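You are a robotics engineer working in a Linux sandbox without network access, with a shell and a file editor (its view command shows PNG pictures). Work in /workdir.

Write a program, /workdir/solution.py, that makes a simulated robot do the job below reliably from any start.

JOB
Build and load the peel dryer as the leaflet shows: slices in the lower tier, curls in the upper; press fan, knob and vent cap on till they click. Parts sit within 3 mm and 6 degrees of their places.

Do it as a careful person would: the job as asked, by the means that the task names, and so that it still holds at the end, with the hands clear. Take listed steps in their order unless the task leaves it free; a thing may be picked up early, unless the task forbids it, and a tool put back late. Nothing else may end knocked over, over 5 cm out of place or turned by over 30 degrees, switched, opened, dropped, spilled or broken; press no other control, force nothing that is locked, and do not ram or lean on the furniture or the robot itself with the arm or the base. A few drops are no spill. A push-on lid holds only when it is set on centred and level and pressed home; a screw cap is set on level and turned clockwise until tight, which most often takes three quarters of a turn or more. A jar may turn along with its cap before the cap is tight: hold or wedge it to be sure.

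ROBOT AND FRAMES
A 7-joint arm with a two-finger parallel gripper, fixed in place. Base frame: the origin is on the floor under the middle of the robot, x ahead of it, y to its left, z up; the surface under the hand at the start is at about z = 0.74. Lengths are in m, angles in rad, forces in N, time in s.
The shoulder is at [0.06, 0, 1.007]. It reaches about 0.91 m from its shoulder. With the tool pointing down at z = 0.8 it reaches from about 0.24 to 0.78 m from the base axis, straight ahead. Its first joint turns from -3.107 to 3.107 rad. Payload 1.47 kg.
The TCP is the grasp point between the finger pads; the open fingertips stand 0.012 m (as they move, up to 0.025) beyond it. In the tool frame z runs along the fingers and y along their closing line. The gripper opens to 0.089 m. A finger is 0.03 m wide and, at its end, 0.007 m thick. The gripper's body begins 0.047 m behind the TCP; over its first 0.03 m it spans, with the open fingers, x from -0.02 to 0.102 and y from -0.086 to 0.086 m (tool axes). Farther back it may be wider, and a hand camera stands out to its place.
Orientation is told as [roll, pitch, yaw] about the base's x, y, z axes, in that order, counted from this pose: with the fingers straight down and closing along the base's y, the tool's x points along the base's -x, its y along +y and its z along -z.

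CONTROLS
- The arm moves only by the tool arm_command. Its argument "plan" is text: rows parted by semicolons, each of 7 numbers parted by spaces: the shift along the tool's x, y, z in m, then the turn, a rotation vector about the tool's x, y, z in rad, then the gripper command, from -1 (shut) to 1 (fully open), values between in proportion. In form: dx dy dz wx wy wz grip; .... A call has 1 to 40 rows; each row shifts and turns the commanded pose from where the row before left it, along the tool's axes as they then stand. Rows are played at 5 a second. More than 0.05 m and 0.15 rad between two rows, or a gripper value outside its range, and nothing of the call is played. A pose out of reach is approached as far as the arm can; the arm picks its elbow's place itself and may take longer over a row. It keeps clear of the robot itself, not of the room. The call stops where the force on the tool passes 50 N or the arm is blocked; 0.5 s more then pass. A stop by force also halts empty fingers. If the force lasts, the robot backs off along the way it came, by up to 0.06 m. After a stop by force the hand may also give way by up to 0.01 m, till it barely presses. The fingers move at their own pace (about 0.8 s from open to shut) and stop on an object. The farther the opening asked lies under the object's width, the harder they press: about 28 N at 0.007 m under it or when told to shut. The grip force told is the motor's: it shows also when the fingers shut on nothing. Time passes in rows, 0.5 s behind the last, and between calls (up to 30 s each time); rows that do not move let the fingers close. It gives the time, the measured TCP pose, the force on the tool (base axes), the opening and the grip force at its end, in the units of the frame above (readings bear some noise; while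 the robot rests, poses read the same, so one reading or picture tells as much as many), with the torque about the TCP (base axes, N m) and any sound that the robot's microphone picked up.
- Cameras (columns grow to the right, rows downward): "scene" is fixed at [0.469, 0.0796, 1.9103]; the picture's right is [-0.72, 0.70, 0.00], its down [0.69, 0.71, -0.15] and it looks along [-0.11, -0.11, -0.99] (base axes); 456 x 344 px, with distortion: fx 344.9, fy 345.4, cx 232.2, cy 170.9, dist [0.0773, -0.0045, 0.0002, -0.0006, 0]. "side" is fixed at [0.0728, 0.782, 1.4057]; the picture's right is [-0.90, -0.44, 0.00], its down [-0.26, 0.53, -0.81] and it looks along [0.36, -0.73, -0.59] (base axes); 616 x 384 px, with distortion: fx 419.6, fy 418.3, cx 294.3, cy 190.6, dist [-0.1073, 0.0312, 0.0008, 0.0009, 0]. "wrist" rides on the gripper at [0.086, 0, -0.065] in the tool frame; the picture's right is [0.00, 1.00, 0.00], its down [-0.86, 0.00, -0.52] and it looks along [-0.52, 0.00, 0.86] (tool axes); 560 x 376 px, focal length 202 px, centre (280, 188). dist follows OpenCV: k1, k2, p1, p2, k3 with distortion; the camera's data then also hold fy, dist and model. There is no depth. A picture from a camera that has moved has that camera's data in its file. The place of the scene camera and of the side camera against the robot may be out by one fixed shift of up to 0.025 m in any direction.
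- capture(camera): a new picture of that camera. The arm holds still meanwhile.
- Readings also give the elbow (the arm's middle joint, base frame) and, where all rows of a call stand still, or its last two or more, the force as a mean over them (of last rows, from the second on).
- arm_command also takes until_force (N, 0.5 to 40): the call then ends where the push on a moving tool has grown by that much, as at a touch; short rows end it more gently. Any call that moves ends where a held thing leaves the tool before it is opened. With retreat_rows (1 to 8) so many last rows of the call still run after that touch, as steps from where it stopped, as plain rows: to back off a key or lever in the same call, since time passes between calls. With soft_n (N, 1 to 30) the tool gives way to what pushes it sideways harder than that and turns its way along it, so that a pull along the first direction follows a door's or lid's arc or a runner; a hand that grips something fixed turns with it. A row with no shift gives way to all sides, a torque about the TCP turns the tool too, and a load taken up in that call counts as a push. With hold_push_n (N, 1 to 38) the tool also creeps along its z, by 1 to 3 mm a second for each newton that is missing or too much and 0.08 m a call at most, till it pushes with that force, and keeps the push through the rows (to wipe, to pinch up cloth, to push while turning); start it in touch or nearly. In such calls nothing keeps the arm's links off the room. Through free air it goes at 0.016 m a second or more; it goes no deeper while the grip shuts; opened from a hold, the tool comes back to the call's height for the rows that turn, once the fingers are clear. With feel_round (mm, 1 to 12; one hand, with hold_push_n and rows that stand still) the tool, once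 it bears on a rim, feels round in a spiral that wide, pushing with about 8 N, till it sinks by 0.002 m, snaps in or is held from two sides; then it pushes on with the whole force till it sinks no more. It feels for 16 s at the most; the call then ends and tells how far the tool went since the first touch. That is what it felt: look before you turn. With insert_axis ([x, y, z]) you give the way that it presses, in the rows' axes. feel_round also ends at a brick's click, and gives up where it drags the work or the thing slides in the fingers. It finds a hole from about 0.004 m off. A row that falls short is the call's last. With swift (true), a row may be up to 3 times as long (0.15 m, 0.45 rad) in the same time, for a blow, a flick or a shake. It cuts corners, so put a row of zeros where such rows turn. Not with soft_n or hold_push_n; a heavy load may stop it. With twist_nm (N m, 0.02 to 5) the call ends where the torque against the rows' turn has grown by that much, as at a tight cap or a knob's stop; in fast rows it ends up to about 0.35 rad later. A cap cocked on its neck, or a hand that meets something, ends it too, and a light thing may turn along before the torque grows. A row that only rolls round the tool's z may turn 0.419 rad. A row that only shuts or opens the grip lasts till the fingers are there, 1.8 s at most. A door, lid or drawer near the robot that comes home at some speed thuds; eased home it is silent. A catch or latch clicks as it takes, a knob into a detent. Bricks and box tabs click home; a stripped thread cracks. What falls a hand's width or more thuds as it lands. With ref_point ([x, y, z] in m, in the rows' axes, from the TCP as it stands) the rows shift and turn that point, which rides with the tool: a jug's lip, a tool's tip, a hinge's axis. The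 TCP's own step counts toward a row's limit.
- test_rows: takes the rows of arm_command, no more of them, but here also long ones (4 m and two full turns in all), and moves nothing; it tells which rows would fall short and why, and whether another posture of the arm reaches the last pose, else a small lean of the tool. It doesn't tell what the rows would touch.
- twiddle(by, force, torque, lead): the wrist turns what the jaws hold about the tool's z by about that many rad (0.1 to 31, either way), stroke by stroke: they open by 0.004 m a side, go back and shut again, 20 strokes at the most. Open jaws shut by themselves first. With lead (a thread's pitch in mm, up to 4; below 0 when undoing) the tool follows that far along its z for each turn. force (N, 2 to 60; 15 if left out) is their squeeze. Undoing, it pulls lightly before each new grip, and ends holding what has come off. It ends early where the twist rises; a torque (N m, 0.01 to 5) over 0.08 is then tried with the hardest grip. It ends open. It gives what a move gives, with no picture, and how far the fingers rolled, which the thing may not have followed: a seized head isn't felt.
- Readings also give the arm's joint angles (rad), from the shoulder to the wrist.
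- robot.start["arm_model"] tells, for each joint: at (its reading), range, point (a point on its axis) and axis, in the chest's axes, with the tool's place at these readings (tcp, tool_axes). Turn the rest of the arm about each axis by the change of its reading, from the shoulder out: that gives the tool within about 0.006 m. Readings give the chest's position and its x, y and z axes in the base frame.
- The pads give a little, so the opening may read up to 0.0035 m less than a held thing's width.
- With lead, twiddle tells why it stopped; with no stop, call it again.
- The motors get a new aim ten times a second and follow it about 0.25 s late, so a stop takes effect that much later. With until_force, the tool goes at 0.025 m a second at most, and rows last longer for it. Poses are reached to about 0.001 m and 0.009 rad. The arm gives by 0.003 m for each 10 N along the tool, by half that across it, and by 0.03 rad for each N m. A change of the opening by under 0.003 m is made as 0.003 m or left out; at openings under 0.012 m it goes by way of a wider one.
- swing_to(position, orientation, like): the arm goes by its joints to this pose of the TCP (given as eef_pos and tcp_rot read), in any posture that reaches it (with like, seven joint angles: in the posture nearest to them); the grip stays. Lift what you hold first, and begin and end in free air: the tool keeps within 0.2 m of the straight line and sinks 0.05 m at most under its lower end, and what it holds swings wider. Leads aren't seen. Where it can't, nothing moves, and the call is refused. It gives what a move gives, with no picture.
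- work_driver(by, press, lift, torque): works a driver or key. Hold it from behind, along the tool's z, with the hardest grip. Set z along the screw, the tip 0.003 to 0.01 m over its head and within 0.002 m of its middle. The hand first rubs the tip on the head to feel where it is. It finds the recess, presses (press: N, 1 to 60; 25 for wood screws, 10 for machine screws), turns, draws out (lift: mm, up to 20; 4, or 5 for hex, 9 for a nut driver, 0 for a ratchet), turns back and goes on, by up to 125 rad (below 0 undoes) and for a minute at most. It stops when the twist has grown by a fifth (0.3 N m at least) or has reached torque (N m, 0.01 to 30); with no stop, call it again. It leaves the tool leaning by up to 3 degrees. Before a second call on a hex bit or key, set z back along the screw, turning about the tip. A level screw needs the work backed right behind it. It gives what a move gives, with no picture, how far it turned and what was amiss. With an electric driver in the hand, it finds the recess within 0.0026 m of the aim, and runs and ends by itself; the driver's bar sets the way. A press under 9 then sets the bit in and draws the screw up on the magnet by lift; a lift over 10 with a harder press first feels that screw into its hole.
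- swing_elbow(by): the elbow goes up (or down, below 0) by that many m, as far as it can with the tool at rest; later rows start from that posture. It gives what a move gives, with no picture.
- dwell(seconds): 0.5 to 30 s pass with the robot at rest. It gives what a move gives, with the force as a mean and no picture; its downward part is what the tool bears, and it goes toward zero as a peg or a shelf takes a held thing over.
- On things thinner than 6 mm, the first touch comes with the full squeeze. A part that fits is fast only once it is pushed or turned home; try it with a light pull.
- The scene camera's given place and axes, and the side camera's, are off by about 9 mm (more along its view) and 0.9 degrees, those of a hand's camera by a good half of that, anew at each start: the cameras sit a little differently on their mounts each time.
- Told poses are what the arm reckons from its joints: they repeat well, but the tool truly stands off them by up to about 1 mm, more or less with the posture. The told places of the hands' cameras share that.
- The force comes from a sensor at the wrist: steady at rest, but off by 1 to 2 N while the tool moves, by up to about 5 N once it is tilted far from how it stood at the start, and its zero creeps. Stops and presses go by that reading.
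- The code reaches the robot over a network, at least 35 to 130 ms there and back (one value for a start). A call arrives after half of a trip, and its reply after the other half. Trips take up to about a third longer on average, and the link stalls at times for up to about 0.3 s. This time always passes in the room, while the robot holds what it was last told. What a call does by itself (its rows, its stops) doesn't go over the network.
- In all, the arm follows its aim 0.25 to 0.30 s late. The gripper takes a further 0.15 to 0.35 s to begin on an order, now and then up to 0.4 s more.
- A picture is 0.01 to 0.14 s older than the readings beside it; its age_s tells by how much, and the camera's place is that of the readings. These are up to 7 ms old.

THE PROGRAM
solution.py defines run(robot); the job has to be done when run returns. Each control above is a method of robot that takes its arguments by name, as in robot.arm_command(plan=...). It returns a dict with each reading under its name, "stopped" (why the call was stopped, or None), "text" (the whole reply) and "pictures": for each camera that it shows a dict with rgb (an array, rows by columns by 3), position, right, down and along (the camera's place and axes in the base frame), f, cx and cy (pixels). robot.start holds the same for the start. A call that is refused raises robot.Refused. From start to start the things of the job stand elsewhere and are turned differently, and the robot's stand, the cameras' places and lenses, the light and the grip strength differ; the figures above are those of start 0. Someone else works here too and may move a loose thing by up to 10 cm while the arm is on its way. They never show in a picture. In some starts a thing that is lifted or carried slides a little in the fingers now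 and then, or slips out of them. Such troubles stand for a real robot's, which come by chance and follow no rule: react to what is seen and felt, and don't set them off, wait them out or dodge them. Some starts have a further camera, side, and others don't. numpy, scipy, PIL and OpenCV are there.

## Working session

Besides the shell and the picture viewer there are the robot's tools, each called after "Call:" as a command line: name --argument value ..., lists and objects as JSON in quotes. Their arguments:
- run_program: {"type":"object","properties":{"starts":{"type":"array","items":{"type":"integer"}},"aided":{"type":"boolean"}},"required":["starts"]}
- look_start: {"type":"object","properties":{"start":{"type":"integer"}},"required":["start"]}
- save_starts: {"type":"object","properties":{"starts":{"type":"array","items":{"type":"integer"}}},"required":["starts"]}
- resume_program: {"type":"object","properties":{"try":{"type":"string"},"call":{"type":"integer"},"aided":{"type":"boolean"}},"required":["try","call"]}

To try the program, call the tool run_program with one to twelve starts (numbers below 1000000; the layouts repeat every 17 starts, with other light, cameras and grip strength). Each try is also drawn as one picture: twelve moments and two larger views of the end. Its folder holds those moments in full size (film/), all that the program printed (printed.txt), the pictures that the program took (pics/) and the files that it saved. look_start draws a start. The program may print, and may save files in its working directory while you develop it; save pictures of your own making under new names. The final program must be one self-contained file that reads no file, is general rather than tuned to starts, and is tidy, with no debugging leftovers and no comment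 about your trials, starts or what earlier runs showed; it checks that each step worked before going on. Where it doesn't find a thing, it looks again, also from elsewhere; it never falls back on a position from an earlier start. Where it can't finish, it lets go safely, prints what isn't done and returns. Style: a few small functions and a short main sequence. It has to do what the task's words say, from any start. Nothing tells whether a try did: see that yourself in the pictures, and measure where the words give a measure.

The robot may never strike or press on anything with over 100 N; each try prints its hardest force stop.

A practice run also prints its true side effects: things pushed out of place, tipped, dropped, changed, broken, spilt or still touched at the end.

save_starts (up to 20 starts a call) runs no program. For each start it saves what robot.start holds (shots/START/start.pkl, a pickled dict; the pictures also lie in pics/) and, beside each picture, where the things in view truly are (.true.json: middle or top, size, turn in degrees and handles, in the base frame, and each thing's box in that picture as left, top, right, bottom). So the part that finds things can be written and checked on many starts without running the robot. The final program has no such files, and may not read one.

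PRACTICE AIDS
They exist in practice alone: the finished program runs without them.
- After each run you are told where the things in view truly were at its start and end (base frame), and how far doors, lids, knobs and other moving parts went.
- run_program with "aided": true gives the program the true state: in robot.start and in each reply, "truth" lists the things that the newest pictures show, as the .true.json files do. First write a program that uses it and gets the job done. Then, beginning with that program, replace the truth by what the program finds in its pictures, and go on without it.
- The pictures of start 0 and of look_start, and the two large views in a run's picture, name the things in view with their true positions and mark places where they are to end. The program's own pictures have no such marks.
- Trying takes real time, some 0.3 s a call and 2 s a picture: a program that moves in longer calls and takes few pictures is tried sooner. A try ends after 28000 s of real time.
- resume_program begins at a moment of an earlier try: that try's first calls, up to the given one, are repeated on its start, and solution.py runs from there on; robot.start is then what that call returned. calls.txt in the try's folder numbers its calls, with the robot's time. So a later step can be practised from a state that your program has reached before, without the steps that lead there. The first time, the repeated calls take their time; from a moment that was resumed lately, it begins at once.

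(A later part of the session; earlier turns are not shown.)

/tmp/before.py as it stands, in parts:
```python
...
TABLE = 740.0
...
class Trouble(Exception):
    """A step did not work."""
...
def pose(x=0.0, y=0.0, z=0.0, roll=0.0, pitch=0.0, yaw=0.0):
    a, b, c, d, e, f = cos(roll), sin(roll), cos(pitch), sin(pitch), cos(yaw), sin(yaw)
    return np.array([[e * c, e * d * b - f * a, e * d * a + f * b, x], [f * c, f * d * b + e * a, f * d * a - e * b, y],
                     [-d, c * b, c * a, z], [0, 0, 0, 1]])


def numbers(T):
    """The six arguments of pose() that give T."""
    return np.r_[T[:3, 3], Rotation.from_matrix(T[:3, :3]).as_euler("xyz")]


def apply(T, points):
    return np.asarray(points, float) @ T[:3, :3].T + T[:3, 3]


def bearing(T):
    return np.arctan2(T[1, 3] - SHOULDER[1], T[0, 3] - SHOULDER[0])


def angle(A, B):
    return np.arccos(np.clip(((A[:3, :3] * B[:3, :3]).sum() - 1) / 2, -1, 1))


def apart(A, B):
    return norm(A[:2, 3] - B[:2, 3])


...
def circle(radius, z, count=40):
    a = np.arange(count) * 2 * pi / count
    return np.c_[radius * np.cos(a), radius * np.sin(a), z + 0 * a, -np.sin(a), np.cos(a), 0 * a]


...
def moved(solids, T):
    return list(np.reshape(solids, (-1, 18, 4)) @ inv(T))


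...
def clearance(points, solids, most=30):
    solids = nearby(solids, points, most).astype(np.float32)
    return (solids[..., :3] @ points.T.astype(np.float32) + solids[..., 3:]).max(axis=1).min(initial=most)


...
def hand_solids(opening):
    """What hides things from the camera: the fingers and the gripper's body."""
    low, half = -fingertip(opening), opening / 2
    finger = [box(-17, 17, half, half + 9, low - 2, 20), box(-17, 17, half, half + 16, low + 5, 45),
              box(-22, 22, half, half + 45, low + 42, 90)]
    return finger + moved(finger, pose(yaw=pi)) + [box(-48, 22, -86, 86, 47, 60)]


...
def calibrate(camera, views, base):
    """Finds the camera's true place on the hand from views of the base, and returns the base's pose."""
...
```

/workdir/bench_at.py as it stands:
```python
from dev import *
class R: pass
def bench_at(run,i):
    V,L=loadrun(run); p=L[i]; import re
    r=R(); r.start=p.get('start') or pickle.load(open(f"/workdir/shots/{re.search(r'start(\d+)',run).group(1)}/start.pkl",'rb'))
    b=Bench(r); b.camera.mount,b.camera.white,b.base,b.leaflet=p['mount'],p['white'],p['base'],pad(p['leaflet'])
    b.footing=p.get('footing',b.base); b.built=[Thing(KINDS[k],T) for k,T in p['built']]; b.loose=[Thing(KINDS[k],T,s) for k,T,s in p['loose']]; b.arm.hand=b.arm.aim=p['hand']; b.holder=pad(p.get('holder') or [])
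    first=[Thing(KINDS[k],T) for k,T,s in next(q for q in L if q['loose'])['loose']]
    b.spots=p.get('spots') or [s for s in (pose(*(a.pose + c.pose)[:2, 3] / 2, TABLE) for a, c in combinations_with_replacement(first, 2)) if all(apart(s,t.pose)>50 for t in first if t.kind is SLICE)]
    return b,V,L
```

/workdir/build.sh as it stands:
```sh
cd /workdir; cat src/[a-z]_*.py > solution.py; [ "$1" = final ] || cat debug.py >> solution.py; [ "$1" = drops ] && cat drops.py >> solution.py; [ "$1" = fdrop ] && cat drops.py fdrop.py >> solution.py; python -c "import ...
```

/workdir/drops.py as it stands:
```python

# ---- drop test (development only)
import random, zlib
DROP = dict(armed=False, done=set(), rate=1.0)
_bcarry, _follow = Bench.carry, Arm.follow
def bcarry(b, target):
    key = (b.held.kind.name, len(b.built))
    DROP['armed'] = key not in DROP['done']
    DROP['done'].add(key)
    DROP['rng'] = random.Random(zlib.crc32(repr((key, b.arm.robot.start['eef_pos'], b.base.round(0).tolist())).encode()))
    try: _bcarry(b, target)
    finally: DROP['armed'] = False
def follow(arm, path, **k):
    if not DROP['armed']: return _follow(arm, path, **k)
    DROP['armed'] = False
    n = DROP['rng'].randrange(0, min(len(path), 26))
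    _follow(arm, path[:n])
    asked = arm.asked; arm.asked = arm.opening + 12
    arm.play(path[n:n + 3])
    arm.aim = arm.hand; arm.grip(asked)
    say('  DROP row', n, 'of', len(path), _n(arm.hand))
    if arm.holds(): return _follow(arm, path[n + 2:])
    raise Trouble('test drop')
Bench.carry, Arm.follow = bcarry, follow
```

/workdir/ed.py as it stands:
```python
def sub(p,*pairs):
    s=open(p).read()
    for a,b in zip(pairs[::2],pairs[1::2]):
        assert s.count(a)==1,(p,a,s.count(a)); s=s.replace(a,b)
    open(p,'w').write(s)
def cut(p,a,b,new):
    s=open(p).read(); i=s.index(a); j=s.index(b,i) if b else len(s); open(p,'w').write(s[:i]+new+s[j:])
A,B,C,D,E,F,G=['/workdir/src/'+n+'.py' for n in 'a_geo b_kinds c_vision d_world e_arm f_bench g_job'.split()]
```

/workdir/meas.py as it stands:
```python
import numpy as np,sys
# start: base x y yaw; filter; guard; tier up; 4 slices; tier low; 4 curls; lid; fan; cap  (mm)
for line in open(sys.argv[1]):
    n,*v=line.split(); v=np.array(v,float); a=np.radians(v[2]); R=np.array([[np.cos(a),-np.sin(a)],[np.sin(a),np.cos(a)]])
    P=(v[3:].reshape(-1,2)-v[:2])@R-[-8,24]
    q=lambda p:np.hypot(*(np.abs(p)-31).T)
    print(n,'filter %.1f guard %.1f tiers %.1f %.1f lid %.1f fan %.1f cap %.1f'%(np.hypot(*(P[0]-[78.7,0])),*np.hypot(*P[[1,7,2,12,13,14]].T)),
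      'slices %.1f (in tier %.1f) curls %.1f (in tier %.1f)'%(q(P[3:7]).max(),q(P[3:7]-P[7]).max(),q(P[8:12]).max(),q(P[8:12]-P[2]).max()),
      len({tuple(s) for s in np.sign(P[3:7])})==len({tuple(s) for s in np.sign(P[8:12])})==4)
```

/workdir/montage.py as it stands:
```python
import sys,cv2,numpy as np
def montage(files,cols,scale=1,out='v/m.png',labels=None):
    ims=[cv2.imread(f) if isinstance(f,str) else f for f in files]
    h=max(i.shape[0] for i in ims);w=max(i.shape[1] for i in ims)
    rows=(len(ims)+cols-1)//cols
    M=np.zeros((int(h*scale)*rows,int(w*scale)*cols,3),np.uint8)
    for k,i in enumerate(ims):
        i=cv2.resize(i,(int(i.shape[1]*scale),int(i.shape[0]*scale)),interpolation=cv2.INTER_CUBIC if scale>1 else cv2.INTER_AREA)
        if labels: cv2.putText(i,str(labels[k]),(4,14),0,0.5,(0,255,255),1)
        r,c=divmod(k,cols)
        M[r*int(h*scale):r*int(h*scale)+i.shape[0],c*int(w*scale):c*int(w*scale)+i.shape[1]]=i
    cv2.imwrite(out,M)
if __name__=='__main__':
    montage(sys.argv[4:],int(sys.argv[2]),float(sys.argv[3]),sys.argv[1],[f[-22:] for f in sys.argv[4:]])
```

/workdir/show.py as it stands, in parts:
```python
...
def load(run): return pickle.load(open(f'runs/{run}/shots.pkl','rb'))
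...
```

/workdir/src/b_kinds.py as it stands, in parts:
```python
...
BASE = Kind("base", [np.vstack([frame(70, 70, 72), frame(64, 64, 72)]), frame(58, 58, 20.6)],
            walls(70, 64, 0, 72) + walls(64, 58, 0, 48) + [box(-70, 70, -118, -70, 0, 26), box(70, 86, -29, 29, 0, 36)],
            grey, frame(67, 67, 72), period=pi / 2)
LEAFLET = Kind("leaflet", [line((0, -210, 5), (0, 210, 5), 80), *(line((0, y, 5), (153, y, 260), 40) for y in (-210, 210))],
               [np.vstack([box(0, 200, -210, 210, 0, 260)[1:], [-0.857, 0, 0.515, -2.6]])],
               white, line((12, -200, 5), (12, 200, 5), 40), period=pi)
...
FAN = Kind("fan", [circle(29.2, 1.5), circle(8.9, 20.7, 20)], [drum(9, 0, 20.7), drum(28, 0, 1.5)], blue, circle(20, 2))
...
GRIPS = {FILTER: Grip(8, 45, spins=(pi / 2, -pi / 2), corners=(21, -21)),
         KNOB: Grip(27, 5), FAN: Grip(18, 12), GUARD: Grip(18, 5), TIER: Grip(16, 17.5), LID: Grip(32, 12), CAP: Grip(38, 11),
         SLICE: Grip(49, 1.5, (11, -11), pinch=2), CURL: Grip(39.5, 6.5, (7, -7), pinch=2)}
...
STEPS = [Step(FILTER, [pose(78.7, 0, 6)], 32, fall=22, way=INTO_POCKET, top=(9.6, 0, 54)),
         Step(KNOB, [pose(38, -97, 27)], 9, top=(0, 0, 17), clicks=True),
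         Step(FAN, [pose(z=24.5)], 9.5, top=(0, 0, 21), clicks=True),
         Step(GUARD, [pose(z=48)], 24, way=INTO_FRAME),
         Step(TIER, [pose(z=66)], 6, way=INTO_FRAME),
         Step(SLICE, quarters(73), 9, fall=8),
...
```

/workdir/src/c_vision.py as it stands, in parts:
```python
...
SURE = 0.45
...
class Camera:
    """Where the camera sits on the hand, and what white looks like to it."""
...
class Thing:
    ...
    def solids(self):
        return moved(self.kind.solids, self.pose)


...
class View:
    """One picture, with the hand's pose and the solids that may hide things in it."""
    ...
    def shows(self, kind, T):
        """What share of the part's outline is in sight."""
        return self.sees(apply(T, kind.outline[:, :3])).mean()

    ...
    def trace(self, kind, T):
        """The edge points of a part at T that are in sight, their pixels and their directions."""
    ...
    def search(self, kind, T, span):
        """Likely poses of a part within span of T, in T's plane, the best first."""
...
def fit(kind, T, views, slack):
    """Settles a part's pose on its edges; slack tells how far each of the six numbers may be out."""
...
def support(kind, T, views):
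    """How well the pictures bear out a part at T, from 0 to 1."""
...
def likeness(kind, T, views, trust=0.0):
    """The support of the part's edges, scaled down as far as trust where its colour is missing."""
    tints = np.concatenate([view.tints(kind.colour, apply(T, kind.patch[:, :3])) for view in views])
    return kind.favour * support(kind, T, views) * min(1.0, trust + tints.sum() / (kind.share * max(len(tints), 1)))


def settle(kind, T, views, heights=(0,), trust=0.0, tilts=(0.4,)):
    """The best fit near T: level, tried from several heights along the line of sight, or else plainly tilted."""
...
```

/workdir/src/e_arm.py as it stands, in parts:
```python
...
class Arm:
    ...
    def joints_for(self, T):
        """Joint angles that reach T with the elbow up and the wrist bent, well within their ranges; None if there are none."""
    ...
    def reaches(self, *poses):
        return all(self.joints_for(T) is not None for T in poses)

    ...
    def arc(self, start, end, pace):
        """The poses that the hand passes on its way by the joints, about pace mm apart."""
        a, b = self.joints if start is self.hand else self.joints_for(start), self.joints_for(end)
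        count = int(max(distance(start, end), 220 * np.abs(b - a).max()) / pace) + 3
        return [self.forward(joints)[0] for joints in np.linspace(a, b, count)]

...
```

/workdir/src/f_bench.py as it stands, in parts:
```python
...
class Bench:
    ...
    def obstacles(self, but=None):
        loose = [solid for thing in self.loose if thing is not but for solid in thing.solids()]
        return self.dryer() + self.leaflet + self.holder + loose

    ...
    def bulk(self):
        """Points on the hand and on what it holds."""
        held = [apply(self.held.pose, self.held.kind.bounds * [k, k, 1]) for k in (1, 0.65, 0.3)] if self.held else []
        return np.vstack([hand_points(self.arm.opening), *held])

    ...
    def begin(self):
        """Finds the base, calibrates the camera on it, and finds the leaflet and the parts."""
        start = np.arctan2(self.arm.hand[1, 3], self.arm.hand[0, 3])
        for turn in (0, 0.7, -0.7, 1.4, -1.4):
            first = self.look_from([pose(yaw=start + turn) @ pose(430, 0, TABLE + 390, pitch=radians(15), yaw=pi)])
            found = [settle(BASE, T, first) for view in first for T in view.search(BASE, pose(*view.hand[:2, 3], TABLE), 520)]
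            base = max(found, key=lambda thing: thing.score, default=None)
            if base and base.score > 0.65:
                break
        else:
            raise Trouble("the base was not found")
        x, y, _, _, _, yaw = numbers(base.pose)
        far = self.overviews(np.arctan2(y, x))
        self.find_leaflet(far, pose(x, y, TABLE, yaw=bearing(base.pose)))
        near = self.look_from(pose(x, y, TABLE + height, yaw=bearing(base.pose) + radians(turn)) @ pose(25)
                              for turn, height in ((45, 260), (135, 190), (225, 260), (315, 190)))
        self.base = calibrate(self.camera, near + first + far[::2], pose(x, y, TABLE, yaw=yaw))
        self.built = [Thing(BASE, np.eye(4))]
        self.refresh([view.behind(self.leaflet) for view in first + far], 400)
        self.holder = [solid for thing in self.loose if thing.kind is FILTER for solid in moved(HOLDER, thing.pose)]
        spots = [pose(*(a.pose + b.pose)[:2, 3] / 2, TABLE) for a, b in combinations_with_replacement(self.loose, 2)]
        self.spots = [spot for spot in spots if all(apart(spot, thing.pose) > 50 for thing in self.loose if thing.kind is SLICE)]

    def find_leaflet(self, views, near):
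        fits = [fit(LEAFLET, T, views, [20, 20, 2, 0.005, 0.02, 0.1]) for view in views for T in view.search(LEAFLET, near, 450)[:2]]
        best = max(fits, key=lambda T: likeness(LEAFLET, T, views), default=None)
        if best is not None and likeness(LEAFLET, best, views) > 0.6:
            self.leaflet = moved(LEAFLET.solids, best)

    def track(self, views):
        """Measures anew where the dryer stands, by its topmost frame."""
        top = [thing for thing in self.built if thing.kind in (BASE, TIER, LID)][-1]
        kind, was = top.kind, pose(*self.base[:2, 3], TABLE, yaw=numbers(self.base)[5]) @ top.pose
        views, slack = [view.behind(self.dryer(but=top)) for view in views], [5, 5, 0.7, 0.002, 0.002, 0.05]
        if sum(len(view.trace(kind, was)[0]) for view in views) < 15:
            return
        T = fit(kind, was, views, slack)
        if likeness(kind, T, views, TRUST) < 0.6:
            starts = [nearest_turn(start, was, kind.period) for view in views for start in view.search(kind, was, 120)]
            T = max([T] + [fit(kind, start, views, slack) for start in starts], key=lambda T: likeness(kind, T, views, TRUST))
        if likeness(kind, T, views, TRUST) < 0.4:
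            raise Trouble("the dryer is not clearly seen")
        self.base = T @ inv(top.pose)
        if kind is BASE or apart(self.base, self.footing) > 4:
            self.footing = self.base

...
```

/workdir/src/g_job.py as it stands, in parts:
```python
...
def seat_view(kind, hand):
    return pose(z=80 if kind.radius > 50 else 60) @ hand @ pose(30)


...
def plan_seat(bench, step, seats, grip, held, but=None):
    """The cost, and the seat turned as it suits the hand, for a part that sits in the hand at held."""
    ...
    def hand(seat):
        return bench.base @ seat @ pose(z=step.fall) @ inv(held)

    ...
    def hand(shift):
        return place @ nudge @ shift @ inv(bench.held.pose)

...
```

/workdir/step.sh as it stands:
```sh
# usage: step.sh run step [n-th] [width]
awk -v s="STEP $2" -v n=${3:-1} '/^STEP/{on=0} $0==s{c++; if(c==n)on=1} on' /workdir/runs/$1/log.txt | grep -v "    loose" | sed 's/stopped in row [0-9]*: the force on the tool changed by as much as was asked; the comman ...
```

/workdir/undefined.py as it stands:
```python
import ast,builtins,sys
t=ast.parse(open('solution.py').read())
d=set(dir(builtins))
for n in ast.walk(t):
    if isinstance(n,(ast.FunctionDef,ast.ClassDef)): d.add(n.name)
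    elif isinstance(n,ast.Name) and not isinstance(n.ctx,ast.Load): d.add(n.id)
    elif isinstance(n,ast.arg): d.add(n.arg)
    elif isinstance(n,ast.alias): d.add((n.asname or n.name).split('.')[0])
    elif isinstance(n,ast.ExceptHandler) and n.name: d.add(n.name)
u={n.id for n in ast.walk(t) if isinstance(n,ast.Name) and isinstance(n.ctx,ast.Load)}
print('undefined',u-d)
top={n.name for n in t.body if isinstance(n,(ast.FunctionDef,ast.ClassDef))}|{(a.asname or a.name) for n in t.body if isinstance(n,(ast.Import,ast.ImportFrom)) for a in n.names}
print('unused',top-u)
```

View /workdir/o.png

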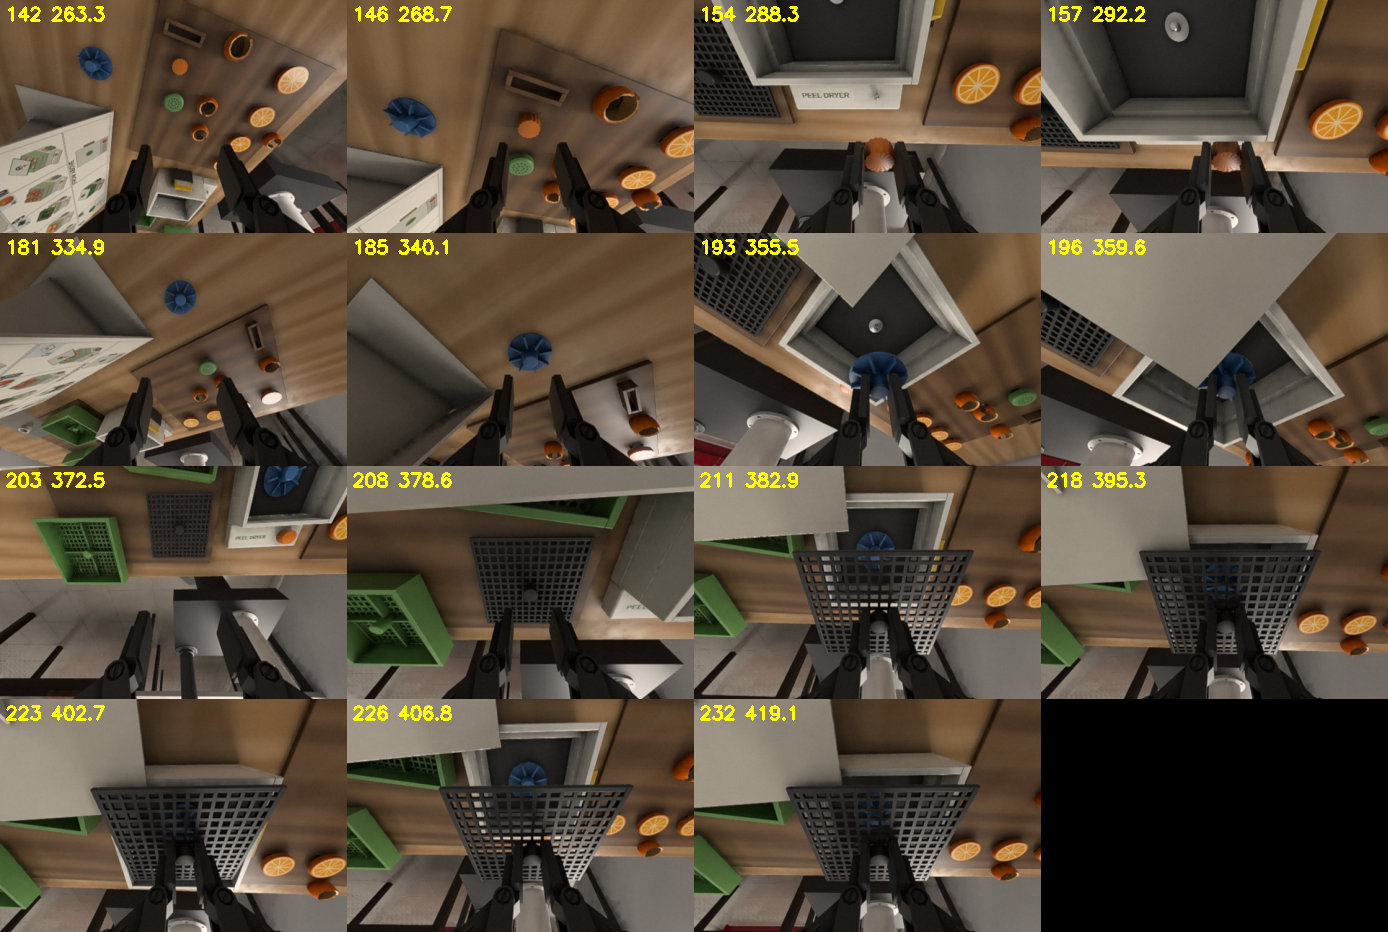

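View /workdir/o2.png

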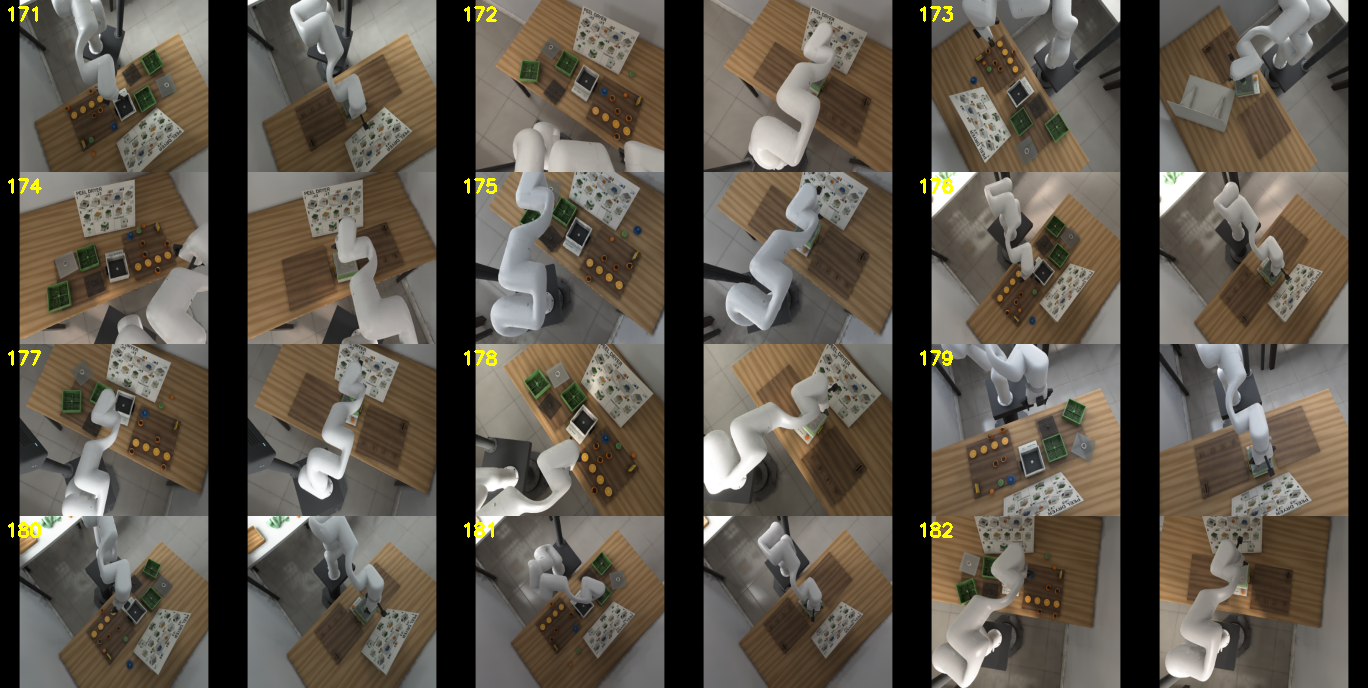

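```bash
cd /workdir; cat > replay.py <<'E'
from dev import *
import json
def views_of(run,n):
    cam=Camera(); V=[]
    for f in sorted(glob.glob(f'/workdir/runs/{run}/pics/*_wrist.png'))[1:n+1]:
        j=json.load(open(f[:-3]+'json')); C=np.eye(4); C[:3,:3]=np.c_[j['right'],j['down'],j['along']]; C[:3,3]=np.multiply(j['position'],1000)
        H=C@inv(cam.mount); V.append(View(cam,dict(j,rgb=cv2.imread(f)[...,::-1]),H,moved(hand_solids(89),H)))
    return cam,V
def leaflet_fits(V):
    base=max((settle(BASE,T,V[:1]) for T in V[0].search(BASE,pose(*V[0].hand[:2,3],TABLE),520)),key=lambda t:t.score)
    near=pose(*base.pose[:2,3],TABLE,yaw=bearing(base.pose)); far=V[1:6]
    fits=[fit(LEAFLET,T,far,[20,20,2,0.005,0.02,0.1]) for v in far for T in v.search(LEAFLET,near,450)[:2]]
    return sorted(((likeness(LEAFLET,T,far),support(LEAFLET,T,far),T) for T in fits),key=lambda x:-x[0])
if __name__=='__main__':
    for d in sorted(glob.glob('runs/046_*')):
        cam,V=views_of(d[5:],6); F=leaflet_fits(V)
        print(d[-3:],[(round(float(l),2),round(float(s),2),*(numbers(T)*[1,1,1,57.3,57.3,57.3]).round()[[0,1,5]].tolist()) for l,s,T in F[:3]])
E
python replay.py; grep -h ^BEGIN runs/04[24]_*/log.txt | awk '{print $NF}' | tr '\n' ' '
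```

```text
171 [(0.61, 0.61, 497.0, 504.0, 53.0), (0.6, 0.6, 491.0, 502.0, 53.0), (0.54, 0.54, 484.0, 507.0, 53.0)]
172 [(0.94, 0.94, 732.0, 19.0, 2.0), (0.8, 0.8, 733.0, 26.0, 1.0), (0.71, 0.71, 734.0, 9.0, 2.0)]
173 [(0.44, 0.44, 657.0, -2.0, 1.0), (0.35, 0.43, 652.0, 0.0, 1.0), (0.33, 0.33, 666.0, -17.0, 1.0)]
174 [(0.97, 0.97, 595.0, 427.0, 38.0), (0.97, 0.97, 595.0, 427.0, 38.0), (0.92, 0.92, 595.0, 429.0, 38.0)]
175 [(0.87, 0.87, 506.0, 470.0, 45.0), (0.87, 0.87, 506.0, 470.0, 46.0), (0.57, 0.57, 498.0, 479.0, 45.0)]
176 [(0.62, 0.62, 633.0, -0.0, -1.0), (0.6, 0.6, 636.0, 2.0, -2.0), (0.58, 0.58, 632.0, -5.0, -2.0)]
177 [(0.97, 0.97, 531.0, 472.0, 44.0), (0.97, 0.97, 531.0, 472.0, 44.0), (0.97, 0.97, 531.0, 472.0, 44.0)]
178 [(0.77, 0.77, 651.0, 493.0, 48.0), (0.77, 0.77, 651.0, 493.0, 48.0), (0.77, 0.77, 651.0, 493.0, 48.0)]
179 [(0.67, 0.67, 673.0, 40.0, 2.0), (0.59, 0.59, 673.0, 47.0, 1.0), (0.5, 0.5, 886.0, -144.0, 97.0)]
180 [(0.87, 0.87, 668.0, -52.0, 6.0), (0.87, 0.87, 668.0, -52.0, 6.0), (0.87, 0.87, 668.0, -52.0, 6.0)]
181 [(0.64, 0.68, 632.0, 20.0, 1.0), (0.47, 0.47, 628.0, 10.0, 2.0), (0.47, 0.5, 636.0, 25.0, 1.0)]
182 [(0.88, 0.88, 669.0, -26.0, 10.0), (0.76, 0.76, 669.0, -20.0, 10.0), (0.73, 0.73, 672.0, -34.0, 10.0)]
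1 1 0 1 1 1 1 1 1 1 1 1 1 1 1 0 1 1 1 1 1 1 1 1 
```

```bash
cd /workdir && cat > t3.py <<'E'
from replay import *
import sys
rows=[]
for run in ('046_start173','046_start171','046_start179'):
    cam,V=views_of(run,10)
    base=max((settle(BASE,T,V[:1]) for T in V[0].search(BASE,pose(*V[0].hand[:2,3],TABLE),520)),key=lambda t:t.score)
    x,y,_,_,_,yaw=numbers(base.pose); calibrate(cam,V[6:10]+V[:1]+V[1:6:2],pose(x,y,TABLE,yaw=yaw))
    F=leaflet_fits(V); print(run,[(round(float(l),2),*(numbers(T)*[1,1,1,57.3,57.3,57.3]).round(1).tolist()) for l,s,T in F[:2]])
    ims=[]
    for v in V[2:5]:
        im=(v.image[...,::-1]*255).astype(np.uint8).copy()
        for a in v.trace(LEAFLET,F[0][2])[1]: cv2.circle(im,(int(a[0]),int(a[1])),1,(255,0,255),-1)
        ims.append(im[:300])
    rows.append(np.hstack(ims))
cv2.imwrite('o.png',np.vstack(rows))
E
python t3.py
```

```text
046_start173 [(0.97, 660.7, 10.1, 740.5, -0.1, -1.1, 0.6), (0.97, 660.7, 10.1, 740.5, -0.1, -1.1, 0.6)]
046_start171 [(0.98, 499.7, 509.6, 740.7, -0.1, -0.8, 52.6), (0.74, 494.2, 513.9, 740.1, -1.0, 1.0, 52.2)]
046_start179 [(0.99, 668.3, 33.4, 739.8, -0.0, -1.2, 1.3), (0.75, 668.3, 41.0, 739.1, -0.6, 0.2, 1.1)]
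```

View /workdir/o.png

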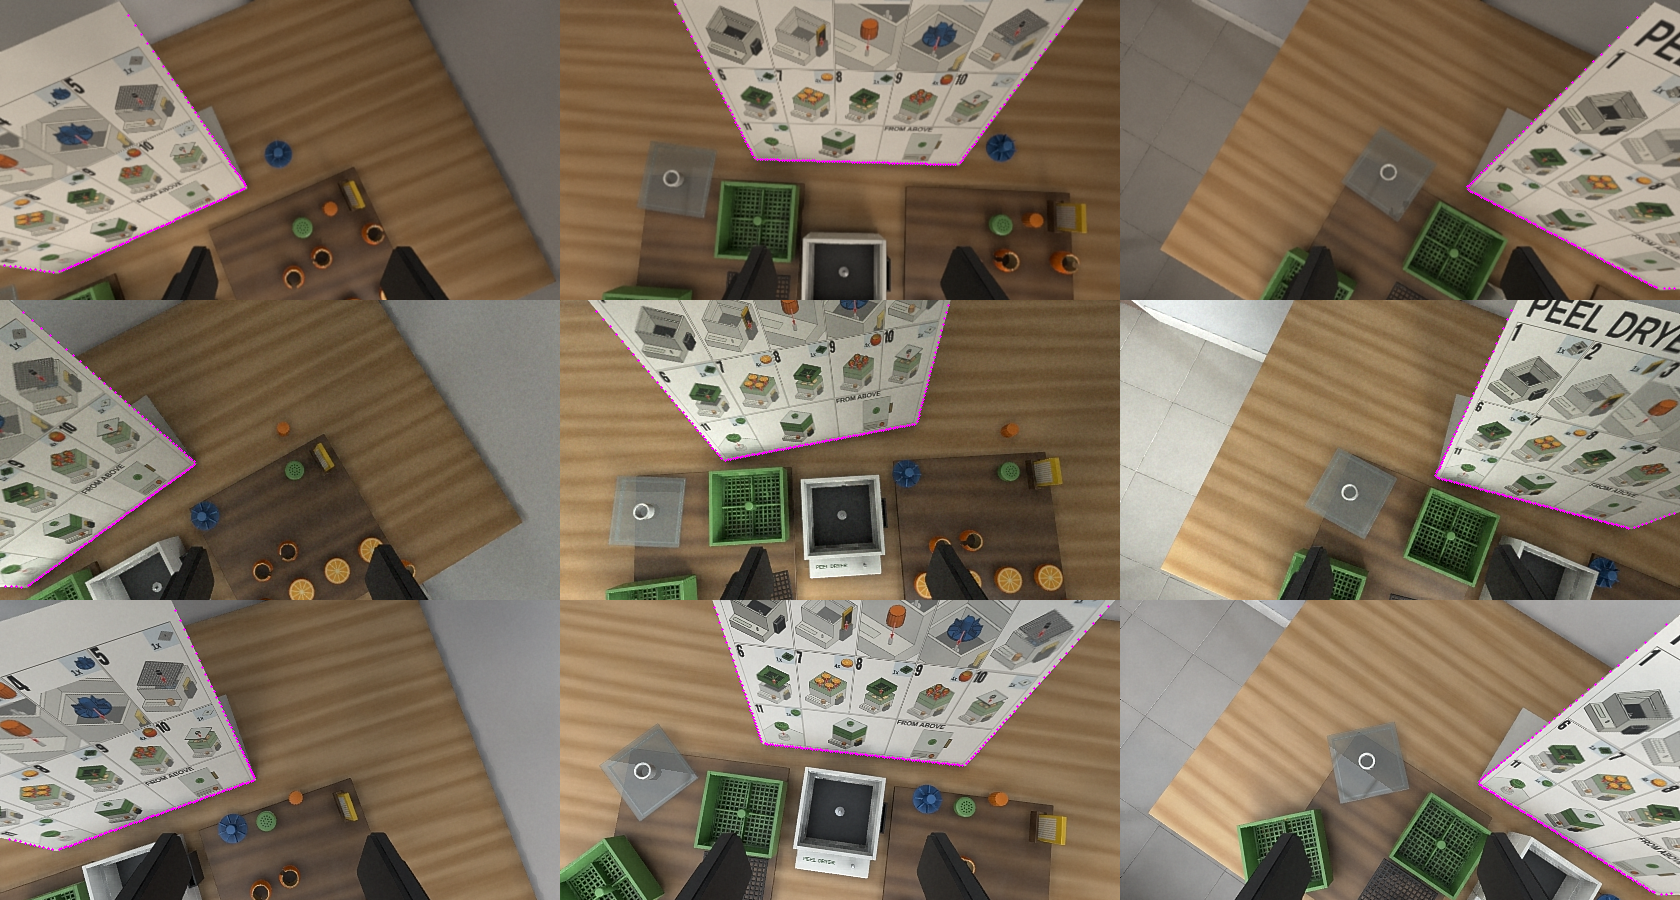

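```bash
cd /workdir && python - <<'E'
from ed import *
sub(F,'''        self.find_leaflet(far, pose(x, y, TABLE, yaw=bearing(base.pose)))
''','','''        self.built = [Thing(BASE, np.eye(4))]
''','''        self.built = [Thing(BASE, np.eye(4))]
        self.find_leaflet(far)
''')
cut(F,"    def find_leaflet","    def track",'''    def find_leaflet(self, views):
        """Finds the leaflet's stand, which the arm has to keep clear of; it looks again until the stand shows plainly."""
        near = pose(*self.base[:2, 3], TABLE, yaw=bearing(self.base))
        for least in (0.8, 0.65, SURE):
            views = views or self.overviews(np.arctan2(near[1, 3], near[0, 3]))
            starts = [T @ pose(0, shift) for view in views for T in view.search(LEAFLET, near, 450)[:2] for shift in (0, -16, 16)]
            fits = [fit(LEAFLET, T, views, [20, 20, 2, 0.005, 0.02, 0.1]) for T in starts]
            found, views = distinct([Thing(LEAFLET, T, likeness(LEAFLET, T, views)) for T in fits], least), []
            if found:
                self.leaflet = found[0].solids()
                return
        raise Trouble("the leaflet was not found")

''')
E
cat > leaf.py <<'E'
"""usage: leaf.py 046 : finds the leaflet at the start as the program does, and fits it again in the last pictures"""
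from replay import *
import sys
class Bn(Bench):
    def __init__(s): s.leaflet=[]
    def overviews(s,a): print('LOOKS AGAIN',end=' '); return []
for d in sorted(glob.glob(f'runs/{sys.argv[1]}_*')):
    fs=sorted(glob.glob(d+'/pics/*_wrist.png'))
    if len(fs)<20: print(d,'no pics'); continue
    cam,V=views_of(d[5:],999)
    base=max((settle(BASE,T,V[:1]) for T in V[0].search(BASE,pose(*V[0].hand[:2,3],TABLE),520)),key=lambda t:t.score)
    x,y,_,_,_,yaw=numbers(base.pose); b=Bn(); b.base=calibrate(cam,V[6:10]+V[:1]+V[1:6:2],pose(x,y,TABLE,yaw=yaw))
    got=[]; _d=distinct
    def distinct(t,least=SURE,_d=_d): r=_d(t,least); got.extend(r[:1]); return r
    import dev; dev.distinct=distinct
    t0=time.time()
    try: b.find_leaflet(V[1:6])
    except Trouble as t: print(d[-3:],t); continue
    finally: dev.distinct=distinct=_d
    T=got[0].pose; last=[v for v in V[-16:] if v.shows(LEAFLET,T)>0.3]
    F=max((fit(LEAFLET,T@pose(a,c),last,[20,20,2,.005,.02,.1]) for a in (0,-8,8) for c in (0,-10,10)),key=lambda F:support(LEAFLET,F,last)) if last else T
    print(d[-3:],'found %.2f in %.0fs'%(got[0].score,time.time()-t0),'end: %d views, support %.2f, moved %.0f mm %.1f deg'%(len(last),support(LEAFLET,F,last),apart(T,F),np.degrees(angle(T,F))))
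    del V,last
E
python leaf.py 046; python leaf.py 044; python leaf.py 042
```

```text
171 found 0.98 in 5s end: 10 views, support 1.00, moved 0 mm 0.2 deg
172 found 0.97 in 5s end: 5 views, support 0.92, moved 0 mm 0.2 deg
173 found 0.97 in 5s end: 11 views, support 0.07, moved 15 mm 1.3 deg
174 found 0.98 in 5s end: 2 views, support 0.56, moved 0 mm 0.3 deg
175 found 0.92 in 5s end: 10 views, support 0.94, moved 0 mm 0.1 deg
176 found 0.96 in 5s end: 12 views, support 0.94, moved 0 mm 0.2 deg
177 found 0.97 in 5s end: 14 views, support 0.90, moved 0 mm 0.3 deg
178 found 0.97 in 5s end: 14 views, support 0.99, moved 1 mm 0.2 deg
179 found 0.99 in 5s end: 14 views, support 1.01, moved 0 mm 0.2 deg
180 found 0.93 in 6s end: 9 views, support 0.96, moved 0 mm 0.4 deg
181 found 0.96 in 5s end: 8 views, support 0.97, moved 0 mm 0.1 deg
182 found 0.97 in 6s end: 8 views, support 0.99, moved 0 mm 0.1 deg
159 found 0.97 in 6s end: 12 views, support 0.94, moved 0 mm 0.1 deg
160 found 0.94 in 6s end: 13 views, support 0.96, moved 0 mm 0.2 deg
161 found 0.97 in 6s end: 13 views, support 0.98, moved 1 mm 0.8 deg
162 found 0.94 in 6s end: 12 views, support 0.06, moved 14 mm 0.5 deg
163 found 0.98 in 6s end: 9 views, support 0.99, moved 0 mm 0.1 deg
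164 found 0.97 in 5s end: 7 views, support 0.97, moved 1 mm 0.2 deg
165 found 0.97 in 6s end: 8 views, support 0.98, moved 1 mm 0.1 deg
166 found 0.97 in 6s end: 9 views, support 0.99, moved 0 mm 0.3 deg
167 found 0.98 in 6s end: 7 views, support 0.98, moved 1 mm 0.4 deg
168 found 0.93 in 6s end: 12 views, support 0.98, moved 0 mm 0.1 deg
169 found 0.97 in 6s end: 7 views, support 0.98, moved 0 mm 0.1 deg
170 found 0.98 in 6s end: 7 views, support 0.99, moved 0 mm 0.0 deg
Still running in the background as job /tmp/bash_jobs.1000/4b68a6e7dfeb (pid 4593).
```

```bash
cd /workdir; J=/tmp/bash_jobs.1000/4b68a6e7dfeb; for i in $(seq 55); do [ -f $J/rc ] && break; sleep 10; done; tail -12 $J/stdout; sh step.sh 042_start158 fan 1 200 | grep -v -E "held|track" | head -24
```

```text
147 found 0.97 in 5s end: 6 views, support 0.96, moved 0 mm 0.2 deg
148 found 0.98 in 6s end: 7 views, support 0.98, moved 0 mm 0.1 deg
149 found 0.98 in 6s end: 9 views, support 0.16, moved 12 mm 1.5 deg
150 found 0.97 in 7s end: 12 views, support 0.95, moved 0 mm 0.4 deg
151 found 0.91 in 6s end: 14 views, support 0.95, moved 0 mm 0.1 deg
152 found 0.98 in 6s end: 5 views, support 0.98, moved 0 mm 0.1 deg
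153 found 0.99 in 6s end: 5 views, support 1.00, moved 0 mm 0.2 deg
154 found 0.96 in 6s end: 7 views, support 0.94, moved 1 mm 0.7 deg
155 found 0.98 in 6s end: 7 views, support 0.94, moved 0 mm 0.5 deg
156 found 0.97 in 6s end: 7 views, support 0.96, moved 1 mm 0.5 deg
157 found 0.98 in 5s end: 1 views, support 0.90, moved 0 mm 0.2 deg
158 found 0.96 in 6s end: 8 views, support 0.95, moved 0 mm 0.1 deg
STEP fan
  take call 132
    grip plan [-2.0,-0.5,41.2,-0.0,30.0,-165.0] part [818.6,288.4,739.1,0.0,-0.0,-0.0] cpu 1.7
    pic 18 call 135 t 252.1 [702.7,257.6,884.9,0.1,30.1,-165.0]
      grip 34 -> 34.5 0.0
    grip plan [-2.0,-0.5,41.2,-0.0,30.0,-165.0] part [818.6,288.4,739.1,0.0,-0.0,-0.0] cpu 1.7
    pic 19 call 139 t 259.7 [794.7,282.4,819.0,0.1,30.1,-165.0]
    grip plan [-2.0,-0.5,41.2,0.0,30.0,-165.0] part [817.7,287.7,740.2,0.0,-0.0,0.0] cpu 0.8
      move (2.5,) 5N True left [0.8,-0.4,0.1] F [0.1,-1.2,1.2]
      grip 10.0 -> 17.9 28.2
  seat_part call 143
   !! travel no clear way
   !! seat_part no clear way
  recover call 145
    rest [620.0,221.4,802.1,0.1,30.1,-119.8] part tilt 0
      drift [-0.9,-0.2,-0.1] [0.01,0.0,-0.01,-0.0,0.01,-0.0,0.0]
       TOUCH [0.4,0.0,1.1] [-0.05,0.04,0.0]
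      move (0.6,) 2.5N False left [0.2,0.2,-11.4] F [0.4,0.0,1.1]
  let_go call 150
      grip 27 -> 26.4 0.1
    pic 20 call 156 t 315.3 [622.1,223.2,888.2,0.1,0.2,81.6]
    pic 21 call 159 t 319.6 [621.5,223.9,888.0,0.1,0.1,-158.6]
    pic 22 call 162 t 323.9 [621.8,223.8,888.1,0.1,0.1,-38.0]
    hunt [621.9,223.3,758.4] [('fan',[621.1,224.1,748.6,-0.0,-0.0,0.0],0.76)] TRUE [([621.0,224.0,758.0],0)]
```

```bash
cd /workdir && sh build.sh final && python undefined.py && diff old/final_a.py solution.py; cp solution.py old/final_b.py; cp -r src old/src_v11
```

```text
undefined set()
unused {'run'}
909d908
<         self.find_leaflet(far, pose(x, y, TABLE, yaw=bearing(base.pose)))
913a913
>         self.find_leaflet(far)
919,923c919,930
<     def find_leaflet(self, views, near):
<         fits = [fit(LEAFLET, T, views, [20, 20, 2, 0.005, 0.02, 0.1]) for view in views for T in view.search(LEAFLET, near, 450)[:2]]
<         best = max(fits, key=lambda T: likeness(LEAFLET, T, views), default=None)
<         if best is not None and likeness(LEAFLET, best, views) > 0.6:
<             self.leaflet = moved(LEAFLET.solids, best)
---
>     def find_leaflet(self, views):
>         """Finds the leaflet's stand, which the arm has to keep clear of; it looks again until the stand shows plainly."""
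>         near = pose(*self.base[:2, 3], TABLE, yaw=bearing(self.base))
>         for least in (0.8, 0.65, SURE):
>             views = views or self.overviews(np.arctan2(near[1, 3], near[0, 3]))
>             starts = [T @ pose(0, shift) for view in views for T in view.search(LEAFLET, near, 450)[:2] for shift in (0, -16, 16)]
>             fits = [fit(LEAFLET, T, views, [20, 20, 2, 0.005, 0.02, 0.1]) for T in starts]
>             found, views = distinct([Thing(LEAFLET, T, likeness(LEAFLET, T, views)) for T in fits], least), []
>             if found:
>                 self.leaflet = found[0].solids()
>                 return
>         raise Trouble("the leaflet was not found")
```

```bash
cd /workdir && cat > t4.py <<'E'
from bench_at import *
b,V,L=bench_at('042_start158',19)
p=L[19]; part=[t for t in b.loose if t.kind is FAN][0]; b.loose.remove(part)
step=STEPS[2]; grip=GRIPS[FAN]
hand=p['hand']@pose(z=-45); b.held=Thing(FAN,inv(hand)@part.pose); b.grip=grip
b.arm.hand=b.arm.aim=pose(z=10)@hand; b.arm.joints=b.arm.joints_for(b.arm.hand); b.arm.opening=17.9
cost,seat=plan_seat(b,step,step.seats,grip,b.held.pose)
target=seat_view(FAN,b.base@seat@inv(b.held.pose)); print(cost,numbers(target).round(2), numbers(b.arm.hand).round(2))
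pts=b.bulk()
for T in b.arm.arc(b.arm.hand,target,40): print(numbers(T).round(1)[[0,1,2,5]],'leaflet',round(float(clearance(apply(T,pts),b.leaflet)),0),'all',round(float(clearance(apply(T,pts),b.obstacles())),0),b.arm.reaches(T),b.arm.reaches(pose(z=80)@T))
E
python t4.py
```

```text
3.7089521947923623 [402.59 329.39 850.58   0.     0.52  -0.76] [816.51 288.15 790.06   0.     0.53  -2.88]
[816.5 288.1 790.1  -2.9] leaflet 30.0 all 30.0 True True
[797.5 293.5 792.1  -2.7] leaflet 15.0 all 15.0 True True
[776.8 298.6 794.4  -2.6] leaflet 4.0 all 4.0 True True
[754.6 303.5 797.   -2.5] leaflet -8.0 all -8.0 True True
[730.8 308.  799.9  -2.3] leaflet -33.0 all -33.0 True True
[705.6 312.3 803.   -2.2] leaflet -20.0 all -20.0 True True
[679.2 316.2 806.5  -2. ] leaflet -9.0 all -9.0 True True
[651.5 319.6 810.3  -1.9] leaflet -5.0 all -5.0 True True
[622.8 322.7 814.4  -1.8] leaflet -4.0 all -4.0 True True
[593.1 325.2 818.8  -1.6] leaflet 6.0 all 6.0 True True
[562.6 327.3 823.5  -1.5] leaflet 27.0 all 27.0 True True
[531.4 328.8 828.5  -1.3] leaflet 30.0 all 23.0 True True
[499.7 329.8 833.7  -1.2] leaflet 30.0 all 3.0 True True
[467.5 330.2 839.2  -1.1] leaflet 30.0 all -2.0 True True
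[435.1 330.1 844.8  -0.9] leaflet 30.0 all -2.0 True True
[402.6 329.4 850.6  -0.8] leaflet 30.0 all 9.0 True True
```

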